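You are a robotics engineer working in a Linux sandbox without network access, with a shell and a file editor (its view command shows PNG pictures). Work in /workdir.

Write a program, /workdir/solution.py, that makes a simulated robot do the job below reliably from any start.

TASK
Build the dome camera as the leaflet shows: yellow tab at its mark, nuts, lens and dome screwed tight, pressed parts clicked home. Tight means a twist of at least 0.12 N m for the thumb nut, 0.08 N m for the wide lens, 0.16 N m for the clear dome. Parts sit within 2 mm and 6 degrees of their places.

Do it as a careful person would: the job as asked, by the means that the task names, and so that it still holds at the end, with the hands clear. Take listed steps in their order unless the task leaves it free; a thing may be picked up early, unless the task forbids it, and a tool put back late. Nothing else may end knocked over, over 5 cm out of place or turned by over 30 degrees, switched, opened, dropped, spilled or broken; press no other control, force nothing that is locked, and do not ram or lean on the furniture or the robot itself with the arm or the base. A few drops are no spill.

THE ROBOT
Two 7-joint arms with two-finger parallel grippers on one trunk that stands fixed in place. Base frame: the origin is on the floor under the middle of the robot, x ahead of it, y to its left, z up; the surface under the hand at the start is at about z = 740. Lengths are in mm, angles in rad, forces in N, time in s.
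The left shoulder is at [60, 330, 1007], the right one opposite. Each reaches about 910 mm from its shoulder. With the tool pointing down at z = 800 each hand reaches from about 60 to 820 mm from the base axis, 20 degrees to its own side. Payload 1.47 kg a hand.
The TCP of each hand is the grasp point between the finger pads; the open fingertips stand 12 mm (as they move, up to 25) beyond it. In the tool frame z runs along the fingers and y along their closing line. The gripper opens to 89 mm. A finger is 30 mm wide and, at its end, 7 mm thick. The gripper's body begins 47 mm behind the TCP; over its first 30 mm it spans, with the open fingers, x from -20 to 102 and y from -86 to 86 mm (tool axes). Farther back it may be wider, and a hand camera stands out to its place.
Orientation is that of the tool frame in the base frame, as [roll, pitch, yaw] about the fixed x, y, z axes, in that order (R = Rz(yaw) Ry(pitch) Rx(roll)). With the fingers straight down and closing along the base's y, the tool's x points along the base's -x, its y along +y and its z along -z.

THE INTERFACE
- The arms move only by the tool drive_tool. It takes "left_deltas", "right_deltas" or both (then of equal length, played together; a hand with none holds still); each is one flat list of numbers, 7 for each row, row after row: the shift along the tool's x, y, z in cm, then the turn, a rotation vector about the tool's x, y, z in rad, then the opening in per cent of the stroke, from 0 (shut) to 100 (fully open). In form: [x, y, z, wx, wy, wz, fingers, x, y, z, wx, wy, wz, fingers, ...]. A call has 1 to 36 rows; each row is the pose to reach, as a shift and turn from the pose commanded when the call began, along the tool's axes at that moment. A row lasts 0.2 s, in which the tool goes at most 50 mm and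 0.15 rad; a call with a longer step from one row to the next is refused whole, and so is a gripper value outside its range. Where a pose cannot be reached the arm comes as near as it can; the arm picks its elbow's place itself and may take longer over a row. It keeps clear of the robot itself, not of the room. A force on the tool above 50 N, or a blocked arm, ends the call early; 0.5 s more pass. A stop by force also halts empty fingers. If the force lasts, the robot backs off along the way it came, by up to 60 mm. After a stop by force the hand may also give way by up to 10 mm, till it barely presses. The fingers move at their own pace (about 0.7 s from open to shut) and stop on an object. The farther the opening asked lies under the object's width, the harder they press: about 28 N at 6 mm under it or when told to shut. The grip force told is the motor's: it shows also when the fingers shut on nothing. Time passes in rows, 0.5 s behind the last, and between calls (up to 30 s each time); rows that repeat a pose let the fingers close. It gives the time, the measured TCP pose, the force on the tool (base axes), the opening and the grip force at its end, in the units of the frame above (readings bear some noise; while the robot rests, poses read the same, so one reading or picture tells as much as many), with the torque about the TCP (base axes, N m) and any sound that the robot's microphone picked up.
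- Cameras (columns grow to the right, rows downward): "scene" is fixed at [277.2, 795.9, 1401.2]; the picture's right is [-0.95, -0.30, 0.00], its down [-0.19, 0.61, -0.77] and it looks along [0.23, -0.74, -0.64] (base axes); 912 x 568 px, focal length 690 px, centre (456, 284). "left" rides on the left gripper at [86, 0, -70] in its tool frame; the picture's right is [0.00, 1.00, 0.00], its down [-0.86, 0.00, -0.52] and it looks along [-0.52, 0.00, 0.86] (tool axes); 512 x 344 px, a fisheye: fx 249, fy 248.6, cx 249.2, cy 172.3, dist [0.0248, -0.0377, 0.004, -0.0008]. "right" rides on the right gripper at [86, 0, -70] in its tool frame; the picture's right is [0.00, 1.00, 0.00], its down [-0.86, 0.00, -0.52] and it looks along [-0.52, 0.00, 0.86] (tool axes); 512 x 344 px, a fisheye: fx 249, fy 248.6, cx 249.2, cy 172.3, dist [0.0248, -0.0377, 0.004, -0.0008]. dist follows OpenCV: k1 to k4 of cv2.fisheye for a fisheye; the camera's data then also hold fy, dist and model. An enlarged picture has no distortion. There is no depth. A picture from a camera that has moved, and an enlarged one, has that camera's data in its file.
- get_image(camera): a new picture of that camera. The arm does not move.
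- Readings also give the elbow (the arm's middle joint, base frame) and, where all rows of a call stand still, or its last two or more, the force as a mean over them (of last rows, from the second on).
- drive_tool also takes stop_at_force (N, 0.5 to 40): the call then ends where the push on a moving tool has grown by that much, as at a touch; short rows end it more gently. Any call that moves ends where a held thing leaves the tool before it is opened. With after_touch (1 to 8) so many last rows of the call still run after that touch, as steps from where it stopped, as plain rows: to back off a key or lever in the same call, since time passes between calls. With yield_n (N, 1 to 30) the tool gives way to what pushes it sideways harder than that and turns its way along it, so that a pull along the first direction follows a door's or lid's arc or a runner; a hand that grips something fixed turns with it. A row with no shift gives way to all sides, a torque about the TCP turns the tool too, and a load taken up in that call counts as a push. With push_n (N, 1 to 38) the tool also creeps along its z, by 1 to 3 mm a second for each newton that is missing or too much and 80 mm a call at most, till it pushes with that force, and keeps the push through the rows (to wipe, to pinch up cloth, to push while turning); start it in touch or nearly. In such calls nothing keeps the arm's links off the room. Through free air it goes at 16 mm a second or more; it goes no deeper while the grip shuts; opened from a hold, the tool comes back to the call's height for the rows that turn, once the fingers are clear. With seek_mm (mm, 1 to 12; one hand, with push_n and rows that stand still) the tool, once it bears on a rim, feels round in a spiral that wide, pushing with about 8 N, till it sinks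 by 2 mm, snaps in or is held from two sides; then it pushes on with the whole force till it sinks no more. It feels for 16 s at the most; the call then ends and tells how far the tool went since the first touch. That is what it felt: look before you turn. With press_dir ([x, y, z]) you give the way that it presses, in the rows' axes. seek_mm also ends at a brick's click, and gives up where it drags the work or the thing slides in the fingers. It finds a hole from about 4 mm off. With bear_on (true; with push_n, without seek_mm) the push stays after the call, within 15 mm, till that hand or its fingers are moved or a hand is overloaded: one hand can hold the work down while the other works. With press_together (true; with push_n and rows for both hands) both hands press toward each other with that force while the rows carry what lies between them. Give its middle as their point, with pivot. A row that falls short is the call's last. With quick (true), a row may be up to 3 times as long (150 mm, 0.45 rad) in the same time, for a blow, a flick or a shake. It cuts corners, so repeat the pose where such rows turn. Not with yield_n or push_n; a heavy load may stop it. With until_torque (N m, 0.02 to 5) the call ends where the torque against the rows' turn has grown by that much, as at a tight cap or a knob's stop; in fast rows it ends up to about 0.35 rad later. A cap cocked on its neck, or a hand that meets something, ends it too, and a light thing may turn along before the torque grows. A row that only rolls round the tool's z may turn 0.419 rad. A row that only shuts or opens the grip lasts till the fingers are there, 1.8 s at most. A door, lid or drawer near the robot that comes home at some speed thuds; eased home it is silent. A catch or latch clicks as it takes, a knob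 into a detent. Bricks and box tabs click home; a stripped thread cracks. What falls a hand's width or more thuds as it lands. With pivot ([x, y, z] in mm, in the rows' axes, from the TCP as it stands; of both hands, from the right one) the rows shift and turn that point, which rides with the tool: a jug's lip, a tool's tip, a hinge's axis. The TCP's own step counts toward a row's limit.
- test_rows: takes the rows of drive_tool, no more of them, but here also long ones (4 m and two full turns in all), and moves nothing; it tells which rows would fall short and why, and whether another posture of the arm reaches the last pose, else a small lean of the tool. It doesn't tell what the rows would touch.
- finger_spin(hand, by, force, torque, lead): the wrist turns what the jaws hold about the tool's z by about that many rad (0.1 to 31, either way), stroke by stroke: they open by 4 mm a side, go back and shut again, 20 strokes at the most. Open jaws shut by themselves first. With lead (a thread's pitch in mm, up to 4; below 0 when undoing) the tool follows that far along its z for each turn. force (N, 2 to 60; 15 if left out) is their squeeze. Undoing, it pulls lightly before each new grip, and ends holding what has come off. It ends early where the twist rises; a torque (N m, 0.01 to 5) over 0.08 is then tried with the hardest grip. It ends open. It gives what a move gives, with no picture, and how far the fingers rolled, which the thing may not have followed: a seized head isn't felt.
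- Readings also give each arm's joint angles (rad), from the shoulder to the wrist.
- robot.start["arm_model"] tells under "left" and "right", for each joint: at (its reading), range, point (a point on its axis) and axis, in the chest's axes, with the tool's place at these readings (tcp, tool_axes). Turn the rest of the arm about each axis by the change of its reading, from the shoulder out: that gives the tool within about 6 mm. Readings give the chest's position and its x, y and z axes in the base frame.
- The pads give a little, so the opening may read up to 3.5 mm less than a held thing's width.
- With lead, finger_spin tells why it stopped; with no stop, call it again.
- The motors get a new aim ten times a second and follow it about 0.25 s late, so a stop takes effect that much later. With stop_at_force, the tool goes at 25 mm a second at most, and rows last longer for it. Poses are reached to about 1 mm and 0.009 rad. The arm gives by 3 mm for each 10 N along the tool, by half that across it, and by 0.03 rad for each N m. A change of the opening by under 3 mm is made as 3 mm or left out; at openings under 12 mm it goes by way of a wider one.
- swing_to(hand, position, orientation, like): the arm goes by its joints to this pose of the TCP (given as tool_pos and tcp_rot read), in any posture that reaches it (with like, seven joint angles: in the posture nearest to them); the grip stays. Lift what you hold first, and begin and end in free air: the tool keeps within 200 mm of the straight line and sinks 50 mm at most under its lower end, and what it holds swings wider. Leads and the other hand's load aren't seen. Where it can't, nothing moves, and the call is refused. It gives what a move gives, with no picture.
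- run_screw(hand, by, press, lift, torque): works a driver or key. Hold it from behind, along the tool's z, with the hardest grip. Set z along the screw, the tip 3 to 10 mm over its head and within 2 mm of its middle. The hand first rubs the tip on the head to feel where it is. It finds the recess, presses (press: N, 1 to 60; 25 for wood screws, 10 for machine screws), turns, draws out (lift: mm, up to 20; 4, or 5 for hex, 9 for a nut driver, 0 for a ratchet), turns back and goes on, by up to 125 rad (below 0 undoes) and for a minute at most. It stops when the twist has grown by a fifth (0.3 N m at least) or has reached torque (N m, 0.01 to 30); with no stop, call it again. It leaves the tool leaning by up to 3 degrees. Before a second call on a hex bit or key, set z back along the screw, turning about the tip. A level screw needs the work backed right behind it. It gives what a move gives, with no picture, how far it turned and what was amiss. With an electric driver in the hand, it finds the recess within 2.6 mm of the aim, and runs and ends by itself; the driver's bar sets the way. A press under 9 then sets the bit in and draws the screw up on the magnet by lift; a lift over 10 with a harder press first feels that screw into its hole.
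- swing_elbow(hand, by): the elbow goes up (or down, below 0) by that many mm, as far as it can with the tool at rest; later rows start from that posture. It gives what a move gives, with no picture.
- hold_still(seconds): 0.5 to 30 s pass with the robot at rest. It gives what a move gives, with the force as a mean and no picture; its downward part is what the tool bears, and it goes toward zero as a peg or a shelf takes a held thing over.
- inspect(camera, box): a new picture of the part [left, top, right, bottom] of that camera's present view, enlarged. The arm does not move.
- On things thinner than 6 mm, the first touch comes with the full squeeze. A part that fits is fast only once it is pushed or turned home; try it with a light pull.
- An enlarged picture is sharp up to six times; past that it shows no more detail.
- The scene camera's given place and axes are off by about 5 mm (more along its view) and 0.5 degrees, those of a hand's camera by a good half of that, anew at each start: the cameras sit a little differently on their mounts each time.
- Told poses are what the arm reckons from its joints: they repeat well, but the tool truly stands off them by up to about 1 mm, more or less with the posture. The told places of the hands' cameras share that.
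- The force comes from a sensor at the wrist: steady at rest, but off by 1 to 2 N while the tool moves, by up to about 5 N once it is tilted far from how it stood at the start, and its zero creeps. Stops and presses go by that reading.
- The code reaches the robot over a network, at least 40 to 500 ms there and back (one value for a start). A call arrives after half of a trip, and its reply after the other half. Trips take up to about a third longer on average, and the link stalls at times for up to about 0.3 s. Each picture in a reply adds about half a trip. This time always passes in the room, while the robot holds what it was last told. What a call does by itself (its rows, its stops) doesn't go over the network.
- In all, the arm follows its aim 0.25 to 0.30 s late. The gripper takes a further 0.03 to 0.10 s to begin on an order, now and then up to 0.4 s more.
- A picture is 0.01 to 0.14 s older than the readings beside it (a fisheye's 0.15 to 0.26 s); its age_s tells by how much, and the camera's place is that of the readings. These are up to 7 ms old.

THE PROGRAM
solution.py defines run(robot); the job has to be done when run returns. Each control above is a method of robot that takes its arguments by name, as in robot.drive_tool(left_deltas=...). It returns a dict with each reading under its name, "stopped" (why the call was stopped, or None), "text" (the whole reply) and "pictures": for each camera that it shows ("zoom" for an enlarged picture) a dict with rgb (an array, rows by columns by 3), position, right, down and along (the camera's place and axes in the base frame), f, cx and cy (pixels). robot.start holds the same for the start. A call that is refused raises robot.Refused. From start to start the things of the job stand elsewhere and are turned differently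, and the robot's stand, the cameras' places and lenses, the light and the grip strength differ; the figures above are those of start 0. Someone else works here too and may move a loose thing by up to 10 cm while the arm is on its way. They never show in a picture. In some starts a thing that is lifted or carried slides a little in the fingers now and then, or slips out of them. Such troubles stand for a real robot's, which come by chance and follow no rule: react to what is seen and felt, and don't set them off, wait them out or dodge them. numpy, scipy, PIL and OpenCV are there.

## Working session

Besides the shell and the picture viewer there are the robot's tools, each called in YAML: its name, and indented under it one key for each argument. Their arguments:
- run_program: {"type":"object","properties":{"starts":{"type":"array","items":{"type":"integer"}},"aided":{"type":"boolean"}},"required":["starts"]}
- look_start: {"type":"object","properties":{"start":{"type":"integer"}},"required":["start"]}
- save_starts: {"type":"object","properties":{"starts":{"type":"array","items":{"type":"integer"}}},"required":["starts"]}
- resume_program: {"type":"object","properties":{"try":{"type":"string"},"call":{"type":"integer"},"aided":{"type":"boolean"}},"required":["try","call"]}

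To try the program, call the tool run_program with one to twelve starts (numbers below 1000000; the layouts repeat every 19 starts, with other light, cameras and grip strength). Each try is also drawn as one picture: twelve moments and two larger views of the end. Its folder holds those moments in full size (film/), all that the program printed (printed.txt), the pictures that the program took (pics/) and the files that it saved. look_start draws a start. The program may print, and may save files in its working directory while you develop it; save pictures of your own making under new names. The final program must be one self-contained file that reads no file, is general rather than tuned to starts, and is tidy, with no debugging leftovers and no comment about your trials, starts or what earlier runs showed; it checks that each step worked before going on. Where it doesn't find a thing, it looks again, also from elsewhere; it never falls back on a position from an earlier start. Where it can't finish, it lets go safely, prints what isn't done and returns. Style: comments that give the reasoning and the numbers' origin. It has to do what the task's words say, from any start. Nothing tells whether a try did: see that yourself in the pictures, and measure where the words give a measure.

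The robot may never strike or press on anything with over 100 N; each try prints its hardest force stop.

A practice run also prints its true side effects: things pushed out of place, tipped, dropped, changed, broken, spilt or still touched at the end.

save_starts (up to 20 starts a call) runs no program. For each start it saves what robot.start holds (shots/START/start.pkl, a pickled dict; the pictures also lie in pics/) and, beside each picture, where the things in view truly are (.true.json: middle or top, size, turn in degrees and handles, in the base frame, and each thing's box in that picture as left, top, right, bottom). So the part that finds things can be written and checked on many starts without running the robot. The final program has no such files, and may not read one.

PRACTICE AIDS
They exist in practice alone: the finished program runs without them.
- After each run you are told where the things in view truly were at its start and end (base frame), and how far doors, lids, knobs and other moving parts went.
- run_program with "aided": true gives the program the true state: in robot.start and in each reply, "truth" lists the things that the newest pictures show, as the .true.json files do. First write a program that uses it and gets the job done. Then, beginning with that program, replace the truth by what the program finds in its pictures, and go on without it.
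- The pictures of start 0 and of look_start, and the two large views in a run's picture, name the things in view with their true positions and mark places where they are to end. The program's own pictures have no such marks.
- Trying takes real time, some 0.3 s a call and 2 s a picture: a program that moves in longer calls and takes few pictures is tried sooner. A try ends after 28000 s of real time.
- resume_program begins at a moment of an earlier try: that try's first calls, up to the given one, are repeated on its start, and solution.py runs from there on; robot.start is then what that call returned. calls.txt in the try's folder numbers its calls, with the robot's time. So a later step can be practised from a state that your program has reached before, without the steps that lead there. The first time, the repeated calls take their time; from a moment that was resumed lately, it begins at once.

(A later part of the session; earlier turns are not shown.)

```bash
cd /workdir; cat src/d_hand.py xdev.py xexp.py
```

```text
# ----------------------------------------------------------------------------------------------
# A hand with its camera
# ----------------------------------------------------------------------------------------------
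STROKE = 88.7
DOWN = np.diag([-1.0, 1.0, -1.0])
MOUNT = Pose((86, 0, -70), turn((-0.4256, -0.4256, 1.528)))


class Trouble(Exception):
    """A step did not go as it has to."""


def tip_depth(gap):
    """How far the fingertips stand beyond the TCP: they swing on links 55 mm long."""
    return math.sqrt(55 ** 2 - (gap / 2 - 9) ** 2) - 29.6


def finger_edges(gap, all_of_them=True):
    """The fingers' outline in the tool frame, as the hand's own camera sees it against the table."""
    edges, tip = [], tip_depth(gap)
    for side in (-1, 1):
        def edge(a, b, out):
            ends = [(x, side * (gap / 2 + y), tip + z) for x, y, z in (a, b)]
            edges.append(Line(*ends, (0, side * out[0], out[1]), 1))

        edge((-9.5, 0, 0.06), (10.5, 0, 0.06), (-1, 0))
        edge((-14.82, 0, -6), (-14.82, 0, -31), (-1, 0))
        edge((15.55, 6.99, -4), (15.55, 6.99, -12), (1, 0))
        if all_of_them:
            edge((15.59, 3, -1.06), (15.59, 6, -1.06), (0, 1))
        if all_of_them and gap < 70:
            edge((7.45, 10.5, -9.99), (7.45, 13, -9.99), (0, 1))
            edge((7.45, 13.98, -16), (7.45, 13.98, -25), (1, 0))
    return Shape(edges)


def finger_boxes(tool, gap, margin=0.0):
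    """The room that the fingers take: a plate with the pad and, from 10 mm up, a rib behind it."""
    boxes, tip = [], tip_depth(gap)
    for side in (-1, 1):
        for half, thick, end in ((15.5, 7, tip), (8, 14, tip - 10)):
            low, high = sorted((side * (gap / 2 - margin), side * (gap / 2 + thick + margin)))
            boxes.append(Box(tool, (-half - margin, low, -47), (half + margin, high, end + margin)))
    return boxes


def tool_axes(yaw, tilt=0.0):
    """Fingers down. At yaw 0 the camera is on the robot's side; a tilt swings the tips away from it."""
    return turn(yaw * UP) @ turn((0, -tilt, 0)) @ DOWN


def yaw_of(tool):
    return wrap(heading(tool.axes[:, 1]) - math.pi / 2)


class Link:
    """Passes calls on to the robot and keeps the newest readings."""

    def __init__(self, robot):
        self.robot = robot
        self.reading = robot.start

    def call(self, name, **arguments):
        reply = getattr(self.robot, name)(**arguments)
        if "left_tool_pos" in reply:
            self.reading = reply
        return reply


class Hand:
    def __init__(self, link, side):
        self.link, self.side = link, side
        self.outward = 1 if side == "left" else -1
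        self.shoulder = np.array([60.0, 330.0 * self.outward, 1007.0])
        self.optics = {key: link.reading["pictures"][side][key] for key in ("f", "fy", "cx", "cy", "dist")}
        self.mount = MOUNT
        self.opening = STROKE

    def read(self, name):
        return np.array(self.link.reading[f"{self.side}_{name}"], float)

    @property
    def pose(self):
        return Pose(self.read("tool_pos"), Rotation.from_euler("xyz", self.read("tcp_rot")).as_matrix())

    @property
    def gap(self):
        return float(self.read("finger_gap"))

    def azimuth(self, point):
        return heading(np.asarray(point) - self.shoulder)

    @property
    def wrist(self):
        """The last joint's angle; it ends at +-3.05 rad, where the camera passes under the forearm."""
        return float(self.read("joint angles")[6])

    def wrist_at(self, tool):
        """About how the last joint would stand at another pose, as the arm swings round its shoulder."""
        here = self.pose
        spin = yaw_of(tool) - yaw_of(here) - self.azimuth(tool.at) + self.azimuth(here.at)
        return wrap(self.wrist + self.outward * spin)

    def drive(self, poses, **options):
        """Plays rows through these poses; tells why the call ended early, if it did."""
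        back, rows = self.pose.inverse(), []
        for pose in poses:
            step = back * pose
            rows += [*(step.at / 10), *turn_of(step.axes), 100 * min(1.0, self.opening / STROKE)]
        return self.link.call("drive_tool", **{f"{self.side}_deltas": [float(v) for v in rows]}, **options)["stopped"]

    def line(self, target, pace=45.0, start=None):
        """Poses along the straight way to a target, within a row's limits."""
        start = start or self.pose
        twist = turn_of(target.axes @ start.axes.T)
        count = max(1, math.ceil(max(np.linalg.norm(target.at - start.at) / pace, np.linalg.norm(twist) / 0.14)))
        return [Pose(start.at + (target.at - start.at) * s, turn(twist * s) @ start.axes)
                for s in np.arange(1, count + 1) / count]

    def go(self, target, pace=45.0, **options):
        return self.drive([*self.line(target, pace), target], **options)

    def is_at(self, target, within=2.5):
        miss = self.pose.inverse() * target
        return np.linalg.norm(miss.at) < within and np.linalg.norm(turn_of(miss.axes)) < 0.03

    def travel(self, target, height):
        """Up to a height, across (turning the way that the wrist allows) and down; tells if it got there."""
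        for _ in range(6):
            start = self.pose
            way = apart(start.at, target.at)
            # The elbow finds a new place on a long way, so the wrist first keeps well off its ends.
            room = 3.0 - min(0.8, way / 300)
            wanted = self.wrist_at(target)
            # A row's turn counts from the call's start, so a call stays under half a turn.
            swing = wrap(self.azimuth(target.at) - self.azimuth(start.at))
            whole = swing + self.outward * (wanted - self.wrist)
            spin = np.clip(swing + self.outward * (np.clip(wanted, -room, room) - self.wrist), -2.9, 2.9)
            last = abs(spin - whole) < 1e-6
            if not last and way < 3 and abs(spin) < 0.02:
                return False
            lean = turn_of(start.axes.T @ turn(-whole * UP) @ target.axes)
            first, second = (np.array([*p.at[:2], max(height, p.at[2])]) for p in (start, target))
            count = math.ceil(max(np.linalg.norm(second - first) / 45, (abs(spin) + np.linalg.norm(lean)) / 0.14, 1))
            across = [Pose(first + s * (second - first), turn(s * spin * UP) @ start.axes @ turn(s * lean))
                      for s in np.arange(count + 1) / count]
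            poses = [*self.line(across[0], 35), *across[1:], across[-1]]
            if last:
                poses += [*self.line(target, 35, across[-1]), target]
            stopped = self.drive(poses[:36])
            if stopped:
                raise Trouble(f"the {self.side} hand was stopped on its way: {stopped}")
            if self.is_at(target):
                return True
            if last and np.linalg.norm(self.pose.at - start.at) < 1 and abs(wrap(yaw_of(self.pose) - yaw_of(start))) < 0.02:
                return False
        return False

    def set_gap(self, opening):
        self.opening = opening
        self.drive([self.pose])

    def pixel(self, points):
        """Where points lie in the camera's whole (fisheye) picture."""
        q = (self.pose * self.mount).inner(points)
        off = np.arctan2(np.linalg.norm(q[..., :2], axis=-1, keepdims=True), q[..., 2:])
        off = off * np.polyval([*self.optics["dist"][::-1], 1], off ** 2)
        return unit(q[..., :2]) * off * (self.optics["f"], self.optics["fy"]) + (self.optics["cx"], self.optics["cy"])

    def picture(self, box):
        return self.link.call("inspect", camera=self.side, box=[int(v) for v in box])["pictures"]["zoom"]

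    def view(self, box):
        picture = self.picture(box)
        # The picture tells the hand's axes to one more digit than the readings do.
        axes = np.column_stack([picture[key] for key in ("right", "down", "along")]) @ MOUNT.axes.T
        tool = Pose(self.pose.at, Rotation.from_matrix(axes).as_matrix())
        view = View(picture, tool * self.mount, finger_boxes(tool, self.gap, 1.0))
        view.tool = tool
        return view

    def look(self, point, radius):
        """An enlarged picture of what lies within `radius` of a point."""
        middle = self.pixel(point)
        half = np.clip(self.optics["f"] * math.atan2(radius, np.linalg.norm((self.pose * self.mount).at - point)), 42, 171)
        middle = np.clip(middle, half, np.array([512, 344]) - half)
        return self.view([*(middle - half), *(middle + half)])

    def calibrate(self):
        """Finds how the camera truly sits (some mm off its told place) from the hand's own fingers."""
        views = []
        for gap, half in ((STROKE, 135), (60, 100), (30, 65)):
            self.opening = gap
            self.drive([self.pose] * 5)
            box = (249 - half, min(230 - half, 344 - 2 * half), 249 + half, min(230 + half, 344))
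            views.append((View(self.picture(box), MOUNT), self.gap))
        self.mount, support = mount_from_fingers(views)
        return support


def mount_from_fingers(views):
    slack = (4, 4, 4, 0.004, 0.004, 0.004)
    fit = settle([(view, finger_edges(gap, False)) for view, gap in views], Pose(), slack, (5, 4, 2.5, 1.5))
    fit = settle([(view, finger_edges(gap)) for view, gap in views], fit.pose, slack, (1.2, 0.8, 0.5), Pose())
    return fit.pose.inverse() * MOUNT, fit.support
# ---------------- development only ----------------
import pickle, glob, os, time, sys
np.set_printoptions(precision=2, suppress=True, linewidth=170)
VIEWS=[]; TAG=['']
_view0=Hand.view
def _view(self,box):
    v=_view0(self,box)
    VIEWS.append(dict(rgb=v.rgb,f=v.f,c=v.centre,cam=(v.camera.at,v.camera.axes),tool=(v.tool.at,v.tool.axes),gap=self.gap,side=self.side,tag=TAG[0],clock=self.link.reading['clock']))
    v.n=len(VIEWS)-1
    return v
Hand.view=_view
def dump(): pickle.dump(VIEWS,open('views.pkl','wb'))
def show(h,tag=''):
    r=h.link.reading
    extra=[l for l in r['text'].split('\n') if not l.startswith(('left_','right_','chest','clock','left joints','right joints'))]
    p=h.pose
    extra=" ".join(x for x in extra if not x.startswith(("stopped in","stops so far")))
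    print(tag,"t",r["clock"],p.at,"yaw %.3f lean %.3f"%(heading(p.axes[:,1])-math.pi/2,p.lean),"F",h.read("ft_force"),"T",h.read("torque"),"gap",h.gap,h.read("gripper_force"),"|",(r["stopped"] or "").split("; the commanded")[0],extra)
def truth(robot,name):
    return [Pose.upright((*t['centre'][:2],t['foot_top_z'][0]),math.radians(t['yaw'])) for t in robot.start['truth'] if t['name']==name]
class S: pass
def _plain(o):
    if isinstance(o,Pose): return ('Pose',o.at,o.axes)
    if isinstance(o,list): return [_plain(x) for x in o]
    if isinstance(o,dict): return {k:_plain(x) for k,x in o.items()}
    return o
def _rich(o):
    if isinstance(o,tuple) and len(o)==3 and isinstance(o[0],str) and o[0]=='Pose': return Pose(o[1],o[2])
    if isinstance(o,list): return [_rich(x) for x in o]
    if isinstance(o,dict): return {k:_rich(x) for k,x in o.items()}
    return o
def checkpoint(s,tag):
    r=s.link.call('hold_still',seconds=0.5)
    d=dict(hands=[{k:_plain(v) for k,v in h.__dict__.items() if k!='link'} for h in (s.L,s.R)],state=_plain({k:v for k,v in s.__dict__.items() if k not in('L','R','link')}))
    d['clock']=r['clock']; d['pos']=r['left_tool_pos']+r['right_tool_pos']
    pickle.dump(d,open('ck_%s.pkl'%tag,'wb')); print('CK',tag,'clock',r['clock'])
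def begin(robot):
    s=S(); s.link=Link(robot)
    if robot.start['clock']==0:
        s.L,s.R=Hand(s.link,'left'),Hand(s.link,'right'); return s
    d=pickle.loads(CK); print('resumed',np.array(d.get('pos',0))-(robot.start['left_tool_pos']+robot.start['right_tool_pos']))
    hs=[]
    for hd in d['hands']:
        h=Hand.__new__(Hand); h.__dict__.update(_rich(hd)); h.link=s.link; hs.append(h)
    s.L,s.R=hs; s.__dict__.update(_rich(d['state'])); return s
def run(robot):
    t=time.time()
    try: main(robot,begin(robot))
    finally: dump(); print('real %.0f'%(time.time()-t))
def at(p,z,yaw,tilt=0): return Pose((p[0],p[1],z),tool_axes(yaw,tilt))
def find(h,shape,guess,radius,reach=6,yawslack=1e-4,zs=0.7,mid=5,blinds=()):
    v=h.look(guess.at+mid*UP,radius).behind(blinds)
    p=slide_onto(v,shape,guess,reach)
    f=settle([(v,shape)],p,(5,5,zs,1e-3,1e-3,yawslack))
    print(' view',v.n,f.pose.at,'yaw %.2f'%math.degrees(f.pose.yaw),'sup %.2f'%f.support,f.count)
    return f.pose
def okyaw(h,p,yaw):
    return abs(h.wrist_at(at(p,800,yaw)))<2.8
def near_yaw(h,p,yaw,want=1.2):
    """of yaw and yaw+pi the one nearest to a wrist turn"""
    c=[y for y in (yaw,yaw+math.pi) if okyaw(h,p,y)]
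    return min(c,key=lambda y:abs(h.wrist_at(at(p,800,y))-want))
def exact(h,t,tol=0.35):
    for i in range(3):
        if np.linalg.norm(h.pose.at-t.at)<tol: break
        h.drive([t.shifted((0,0,3)),t,t])
def pick(h,shape,guess,yaw,width,height,tipz,spare=10,squeeze=6,safe=850,yawslack=1e-4,radius=None,zs=0.7,off=0):
    h.opening=min(STROKE,width+spare)
    back=-level(yaw)
    h.travel(at(guess.at-back*0,guess.at[2]+height+15+tip_depth(h.opening),yaw),safe)
    p=find(h,shape,guess,radius or width*0.6+12,mid=height/2,yawslack=yawslack,zs=zs)
    t=at(p.at+off*level(yaw),p.at[2]+tipz+tip_depth(width),yaw)
    h.go(Pose((*t.at[:2],h.pose.at[2]),t.axes)); h.drive(h.line(t,5)+[t],stop_at_force=6); exact(h,t,0.7)
    h.set_gap(width-squeeze); show(h,'gripped')
    g=h.pose.inverse()*p
    h.go(h.pose.shifted((0,0,25)),pace=10)
    v=h.look((h.pose*g).at+height/2*UP,radius or width*0.6+10)
    q=slide_onto(v,shape,v.tool*g,2)
    f=settle([(v,shape)],q,(1,1,0.4,0.02,0.02,max(yawslack/3,1e-4)),prior=v.tool*g)
    g2=v.tool.inverse()*f.pose
    print(' in hand view',v.n,g.at,g2.at,turn_of(g.axes.T@g2.axes),'sup %.2f'%f.support,f.count)
    return g2
def tool_for(h,g,place,yaw):
    A=tool_axes(yaw); return Pose(place-A@g.at,A)
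def lower(h,mm,force=3,pace=1.5,**kw):
    t=h.pose.shifted((0,0,-mm)); return h.drive(h.line(t,max(pace,mm/34)),stop_at_force=force,**kw)
def foot(h,g): return (h.pose*g).at

def find_base(h,b,reach=3,**k): return find(h,BASE,b,70,reach,yawslack=0.03,zs=0.3,**k)
def find_board(h,b,reach=3,**k): return find(h,BOARD,b,62,reach,yawslack=0.03,zs=0.5,**k)
def flat(p,z): return Pose.upright((*p.at[:2],z),p.yaw)
def exact_foot(h,g,place,yaw=None,tol=0.3):
    for i in range(3):
        d=place-foot(h,g)
        if np.linalg.norm(d[:2])<tol: break
        t=h.pose.shifted(d); h.drive([t.shifted((0,0,2)),t,t])
    print('  aim miss',place-foot(h,g))
def still(h,n,**kw): return h.drive([h.pose]*n,**kw)
DECK=Shape([Rim(47.37,1.72),Rim(15.85,29.57,FAR),Rim(8.35,6.97,FAR,-1,MIC_SOCKET),Rim(9.17,6.95,FAR,0,CAPSULE_SOCKET),
   *polygon(rectangle(0,-35.3,13,5.7),7.0),*polygon([(0,-46.7),(-4,-42),(4,-42)],1.7,-1)],[(0,0,16.5,1.6,25),*[(*p,8,1.6,19) for p in STUDS]])
def sweep(v,shape,p,span,step=0.02):
    c=[Pose(p.at,turn(a*UP)@p.axes) for a in np.arange(-span,span+1e-6,step)]
    blur=max(1.0,round(0.3*v.px_per_mm(p.at)*2)/2)
    return max(c,key=lambda q:edge_score(v,outline(v,shape,q),np.zeros((1,2)),blur)[0])
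def deck(h,b,reach=4,span=0.16,shape=None,blinds=()):
    shape=shape or DECK
    v=h.look(b.at+5*UP,62).behind(blinds)
    p=slide_onto(v,shape,b,reach); p=sweep(v,shape,p,span); p=slide_onto(v,shape,p,1)
    f=settle([(v,shape)],p,(5,5,0.3,1e-3,1e-3,0.05),prior=Pose((*p.at[:2],b.at[2]),p.axes))
    print(' deck',v.n,f.pose.at,'yaw %.2f'%math.degrees(f.pose.yaw),'sup %.2f'%f.support,f.count)
    return f.pose
def spin(h,g,angle,step=0.14,dz=0,hold=1,pre=0,z0=0,**kw):
    n=max(1,math.ceil(abs(angle)/step)); rows=[]; o=100*h.opening/STROKE
    if pre: rows+=[0,0,0,0,0,0,o]
    if z0: rows+=[0,0,z0/10,0,0,0,o]
    for i in list(range(1,n+1))+[n]*hold: rows+=[0,0,(z0+dz*i/n)/10,0,0,angle*i/n,o]
    return h.link.call('drive_tool',**{h.side+'_deltas':[float(v) for v in rows]},pivot=[float(g.at[0]),float(g.at[1]),0.0],**kw)
def twist(h,g):
    r=(h.pose.at-(h.pose*g).at)/1000
    return h.read('torque')[2]+np.cross(r,h.read('ft_force'))[2]
def tru(h,name=None,near=None):
    r=h.link.call('inspect',camera=h.side,box=[100,20,400,320])
    T=[t for t in r['truth'] if name is None or t['name']==name]
    if near is not None: T=sorted(T,key=lambda t:apart(t['centre'],near))[:1]
    return T
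def brief(h,tag,g=None,ref=None):
    r=h.link.reading; extra=[l for l in r['text'].split('\n') if not l.startswith(('left_','right_','chest','clock','left joints','right joints','stopped in','stops so','truth'))]
    w=''
    if g is not None:
        p=ref.inverse()*(h.pose*g); w='%s %s'%(p.at,np.degrees(turn_of(p.axes)).round(1))
    print(tag,'t%.0f'%r['clock'],w,'F',h.read('ft_force'),'gap',h.gap,(r['stopped'] or '').split('; the comm')[0][-45:],' '.join(extra)[:150])
def bestyaw(h,p,yaws):
    return min(yaws,key=lambda y:max(0,abs(h.wrist_at(at(p,800,y)))-2.0))
def over(s,h,g,local,yaw,shape=None,clear=35):
    """look at the deck from a pose with this yaw, then hover"""
    t=at(s.bd.at+30*level(yaw),s.bd.at[2]+clear+g.at[2]+8,yaw)
    h.travel(t,860); s.bd=deck(h,s.bd,shape=shape)
    place=s.bd.outer(local)
    t=tool_for(h,g,place,yaw); h.go(Pose((*t.at[:2],h.pose.at[2]),t.axes)); h.go(t,pace=10); exact_foot(h,g,place)
def thumb(h,top,yaw,forces,off=0,ref=None):
    h.opening=0; t=at(top+off*level(yaw),top[2]+tip_depth(0)+6,yaw); h.go(Pose((*t.at[:2],h.pose.at[2]),t.axes)); h.go(t)
    g=Pose((0,0,tip_depth(0)+0.7))
    lower(h,14,force=3,pace=1); brief(h,' touch',g,ref)
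    for F in forces:
        still(h,5,push_n=F); brief(h,' press %d'%F,g,ref)
    h.go(h.pose.shifted((0,0,45)),pace=10)
def press(h,forces,g,ref,stop=True):
    """position-based press that nulls the side force"""
    total=np.zeros(3); home=-level(h.azimuth(h.pose.at))
    for F in forces:
        f=h.read('ft_force'); dz=(F-f[2])*0.42
        d=-dz*UP+0.3*dz*home+np.r_[f[:2],0]*0.2
        total+=d; h.drive([h.pose.shifted(d/2),h.pose.shifted(d),h.pose.shifted(d)]); brief(h,' press %d'%F,g,ref)
        if stop and 'snap' in h.link.reading['text']: break
    h.drive([h.pose.shifted(-total)]*2); brief(h,' eased',g,ref)
def wristyaw(h,p,q):
    y=min(np.arange(-3.2,3.2,0.05),key=lambda y:abs(h.wrist_at(at(p,800,y))-q)); return y
def screw_test(s,h,g,w,name,goal,F,step=0.4):
    for k in range(6):
        h.set_gap(w+8); p=h.pose*g; z=h.pose.at[2]
        y=wristyaw(h,p.at,-2.0*-h.outward*-1); 
        h.travel(tool_for(h,g,p.at,y),z); print('wrist',h.wrist)
        h.opening=0; spin(h,g,0,pre=1); spin(h,g,0,z0=F*0.45,hold=2); t0=twist(h,g)
        for i in range(int(4/step)):
            r=spin(h,g,step,dz=step*0.15); tw=twist(h,g)-t0; brief(h,' turn %.3f'%tw,g,s.bd)
            if tw>0.04: step=0.1
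            if tw>goal or r['stopped']: break
        h.drive([h.pose.shifted((0,0,h.read('ft_force')[2]*0.45))]*2)
        print([(t['name'],t['yaw'],t['foot_top_z']) for t in tru(h) if t['name'] in(name,'camera base')])
        if tw>goal: break
    h.set_gap(w+10); h.go(h.pose.shifted((0,0,30)),pace=10)
```

```bash
cd /workdir; sed -n '/^def main/,$p' runs/020_start0/solution.py; echo ------; sed -n '/^def main/,$p' runs/022_start0/solution.py; echo -----; sed -n '/^def main/,$p' runs/023_start0/solution.py; echo; tail -30 runs/023_start0/printed.txt; echo; tail -30 runs/022_start0/printed.txt
```

```text
def main(robot,s):
    L,R=s.L,s.R; g=s.g
    def nut():
        p=find(L,NUT,Pose.upright(foot(L,g)),20,reach=2,zs=2); return p
    spin(L,g,0.9); s.bd=deck(L,s.bd); n=nut()
    spin(L,g,-1.1)
    for i in range(14):
        L.opening=9
        r=spin(L,g,2.2,step=0.37,dz=0.28,pre=1,z0=2,until_torque=0.1,quick=True); show(L,'turn')
        if r['stopped']: print(r['text']); break
        L.drive([L.pose.shifted((0,0,2))])
        L.opening=20
        if i%4==3:
            spin(L,g,-1.1,step=0.37,pre=1,quick=True); nut(); s.bd=deck(L,s.bd); spin(L,g,-1.1,step=0.37,quick=True)
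        else: spin(L,g,-2.2,step=0.37,pre=1,quick=True)
    checkpoint(s,'n2')
------
def main(robot,s):
    L,R=s.L,s.R; g=s.g
    L.opening=20
    def regrip(yaw):
        L.set_gap(20)
        n=find(L,NUT,Pose.upright((*s.bd.outer((*STUDS[0],0))[:2],756.7)),20,reach=2,zs=0.3)
        t=tool_for(L,g,np.r_[n.at[:2],756.7],yaw); L.go(t)
        s.bd=deck(L,s.bd,span=0.3)
        L.opening=0; spin(L,g,0,pre=1,hold=1); show(L,'grip'); print(twist(L,g))
    for F,a in ((20,0.2),(20,0.2),(30,0.25),(30,0.25),(20,-0.15),(20,-0.15)):
        regrip(heading(s.bd.outer((*STUDS[0],0))-s.bd.at)+0.15)
        spin(L,g,0,hold=2,push_n=F); show(L,'press'); print('   twist %.3f'%twist(L,g))
        spin(L,g,a,step=0.05,hold=1,push_n=F); show(L,'turn'); print('   twist %.3f'%twist(L,g))
        L.drive([L.pose.shifted((0,0,F*0.33))]*2); show(L,'unpress')
    regrip(heading(s.bd.outer((*STUDS[0],0))-s.bd.at)+0.15)
-----
def main(robot,s):
    L,R=s.L,s.R; g=s.g
    st=s.bd.outer((*STUDS[0],0))
    def rel():
        T=tru(L); n=min([t for t in T if t['name']=='thumb nut'],key=lambda t:apart(t['centre'],st)); b=[t for t in T if t['name']=='camera base'][0]
        return 'nut %s %s base %s rel %.1f'%(n['yaw'],n['foot_top_z'],b['yaw'],n['yaw']-b['yaw'])
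    def line(tag):
        print(tag,'z %.1f yaw %.1f'%(L.pose.at[2],math.degrees(yaw_of(L.pose))),L.read('ft_force'),'gap',L.gap,'twist %.3f'%twist(L,g),rel(),L.link.reading['stopped'] or '',L.link.reading.get('sound',''))
    print(tru(L,'thumb nut',st)); print(tru(L,'round board'))
    def regrip(yaw):
        L.set_gap(20); line('open')
        s.bd=deck(L,s.bd,span=0.3)
        n=find(L,NUT,Pose.upright((*s.bd.outer((*STUDS[0],0))[:2],756.7)),20,reach=2,zs=0.3)
        t=tool_for(L,g,np.r_[n.at[:2],756.7],yaw); L.go(t)
        L.opening=0; spin(L,g,0,pre=1,hold=1); line('grip')
    for F,a in ((8,0.15),(8,0.15),(10,0.15),(10,-0.15)):
        regrip(heading(s.bd.outer((*STUDS[0],0))-s.bd.at)+0.15)
        for k in range(3):
            spin(L,g,a,step=0.05,hold=1,push_n=F); line('turn')
        L.drive([L.pose.shifted((0,0,F*0.45))]*2); line('unpress')

grip z 787.7 yaw -139.1 [ 0.3  0.3 -0.3] gap 15.2 twist 0.010 nut 79.0 [757.0, 769.0] base 127.0 rel -48.0  
turn z 787.2 yaw -147.2 [-3.8  2.7  8.4] gap 15.2 twist 0.082 nut 76.0 [757.0, 769.0] base 126.0 rel -50.0  
turn z 786.8 yaw -156.1 [-1.8  2.5  8. ] gap 15.2 twist 0.034 nut 76.0 [757.0, 769.0] base 126.0 rel -50.0  
turn z 786.1 yaw -164.7 [-2.4  2.6  7.6] gap 14.8 twist -0.038 nut 76.0 [757.0, 769.0] base 126.0 rel -50.0  
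unpress z 786.1 yaw -164.7 [ 1.8  0.7 -0.1] gap 14.8 twist 0.008 nut 76.0 [757.0, 769.0] base 126.0 rel -50.0  
open z 786.2 yaw -164.7 [ 0.3  0.3 -0.1] gap 19.9 twist -0.002 nut 76.0 [757.0, 769.0] base 126.0 rel -50.0  
 deck 2 [527.45  38.97 755.38] yaw 125.86 sup 0.73 257
 view 3 [494.7   16.87 756.81] yaw 0.00 sup 0.99 135
grip z 787.1 yaw -136.8 [0.1 0.5 0. ] gap 14.8 twist 0.007 nut 75.0 [757.0, 769.0] base 125.0 rel -50.0  
turn z 786.9 yaw -145.0 [-1.8  2.7  7.4] gap 14.8 twist 0.112 nut 68.0 [757.0, 769.0] base 123.0 rel -55.0  
turn z 786.6 yaw -153.8 [-1.4  1.8  6.5] gap 15.2 twist 0.091 nut 66.0 [757.0, 769.0] base 122.0 rel -56.0  
turn z 786.0 yaw -162.3 [-0.5  3.   7.4] gap 15.2 twist 0.053 nut 66.0 [757.0, 769.0] base 122.0 rel -56.0  
unpress z 786.0 yaw -162.4 [2.  1.7 2.1] gap 15.2 twist 0.050 nut 66.0 [757.0, 769.0] base 122.0 rel -56.0  
open z 785.0 yaw -162.6 [ 0.3  0.4 -0.4] gap 20.3 twist -0.003 nut 66.0 [757.0, 769.0] base 122.0 rel -56.0  
 deck 4 [530.09  37.24 755.23] yaw 121.66 sup 0.75 257
 view 5 [495.9   17.43 756.74] yaw 0.00 sup 0.93 135
grip z 787.7 yaw -135.6 [ 0.   0.6 -0.5] gap 14.4 twist -0.004 nut 66.0 [757.0, 769.0] base 122.0 rel -56.0  
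turn z 787.1 yaw -143.7 [-3.1  2.5  9.2] gap 14.4 twist 0.126 nut 63.0 [757.0, 769.0] base 120.0 rel -57.0  
turn z 787.0 yaw -152.2 [-2.8  2.8 10.2] gap 14.8 twist 0.127 nut 56.0 [757.0, 769.0] base 118.0 rel -62.0  
turn z 786.3 yaw -160.9 [-0.5  2.1  7.7] gap 15.2 twist 0.081 nut 55.0 [757.0, 769.0] base 117.0 rel -62.0  
unpress z 786.4 yaw -161.2 [2.6 1.3 2.1] gap 15.2 twist 0.026 nut 54.0 [757.0, 769.0] base 117.0 rel -63.0  
open z 785.4 yaw -161.6 [ 0.4  0.6 -0.4] gap 19.9 twist -0.004 nut 54.0 [757.0, 769.0] base 117.0 rel -63.0  
 deck 6 [532.48  34.83 755.34] yaw 116.90 sup 0.72 256
 view 7 [496.8   17.73 756.79] yaw 0.00 sup 0.90 135
grip z 787.5 yaw -139.5 [-0.5  0.2 -0.2] gap 14.8 twist -0.004 nut 54.0 [757.0, 769.0] base 117.0 rel -63.0  
turn z 786.9 yaw -131.1 [-3.6  2.1 10. ] gap 15.2 twist -0.066 nut 56.0 [757.0, 769.0] base 119.0 rel -63.0  
turn z 785.9 yaw -122.3 [-1.6  1.6  9.4] gap 15.2 twist 0.000 nut 57.0 [757.0, 769.0] base 119.0 rel -62.0  
turn z 785.2 yaw -113.6 [-0.7  0.4  7.2] gap 15.2 twist 0.043 nut 57.0 [757.0, 769.0] base 119.0 rel -62.0  
unpress z 785.1 yaw -113.8 [2.6 0.1 1.4] gap 15.2 twist -0.010 nut 57.0 [757.0, 769.0] base 118.0 rel -61.0  
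real 168

grip t 454.3 [486.8  13.5 782.7] yaw -2.681 lean 0.008 F [-0.4  0.2  2.4] T [-0.13  0.01  0.02] gap 15.2 26.6 |  
0.016924771042059604
press t 455.5 [487.3  13.3 782.2] yaw -2.674 lean 0.005 F [-13.6   6.7  31. ] T [ 0.24 -0.04  0.13] gap 14.8 26.9 |  
   twist 0.026
turn t 457.3 [488.   15.5 781.9] yaw -2.921 lean 0.001 F [-11.2   6.4  29. ] T [ 0.05 -0.07  0.22] gap 14.8 25.9 |  
   twist 0.145
unpress t 458.4 [488.2  15.5 782.1] yaw -2.926 lean 0.003 F [-0.5  1.   8.8] T [-0.09 -0.06  0.08] gap 14.4 25.5 |  
 view 8 [497.73  17.7  756.75] yaw 0.00 sup 0.88 135
 deck 9 [534.37  29.05 754.95] yaw 106.21 sup 0.77 256
grip t 463.0 [487.7  13.4 783. ] yaw -2.686 lean 0.008 F [ 1.  -1.6  1.9] T [-0.15  0.02 -0.04] gap 14.8 27.7 |  
-0.023912617923600894
press t 464.2 [488.1  13.4 782.4] yaw -2.683 lean 0.002 F [-7.5  2.5 19.4] T [-0.05 -0.13  0.08] gap 14.8 27.6 |  
   twist 0.032
turn t 465.6 [489.2  11.8 782.2] yaw -2.535 lean 0.004 F [-6.4  2.1 19. ] T [ 0.16  0.06 -0.02] gap 14.8 28.6 |  
   twist -0.066
unpress t 466.6 [489.4  11.8 782.3] yaw -2.535 lean 0.005 F [-1.1 -1.1  6.6] T [ 0.02 -0.02  0.  ] gap 14.8 27.8 |  
 view 10 [498.17  18.35 756.73] yaw -0.00 sup 0.90 135
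 deck 11 [534.97  29.86 755.04] yaw 107.06 sup 0.80 256
grip t 471.1 [489.3  14.5 784. ] yaw -2.702 lean 0.002 F [ 0.5  0.3 -0.1] T [-0.05  0.07  0.01] gap 14.4 28.0 |  
0.009441608328247019
press t 472.4 [489.9  14.5 782.4] yaw -2.701 lean 0.003 F [-7.8  3.6 18.7] T [0.14 0.08 0.09] gap 14.4 28.1 |  
   twist 0.033
turn t 473.8 [490.8  13.  782.5] yaw -2.556 lean 0.003 F [-8.4  4.4 19.8] T [ 0.16 -0.04  0.03] gap 14.4 28.1 |  
   twist -0.042
unpress t 474.8 [491.   13.  782.6] yaw -2.556 lean 0.002 F [0.1 0.3 4.5] T [ 0.03 -0.06  0.02] gap 14.4 27.6 |  
 view 12 [498.55  18.02 756.73] yaw -0.00 sup 0.94 135
 deck 13 [535.66  30.17 755.14] yaw 107.23 sup 0.80 254
grip t 479.1 [489.6  15.1 784.3] yaw -2.693 lean 0.007 F [ 0.1  0.4 -0.3] T [-0.06  0.02  0.02] gap 14.8 27.8 |  
0.017261508124548686
real 288
```

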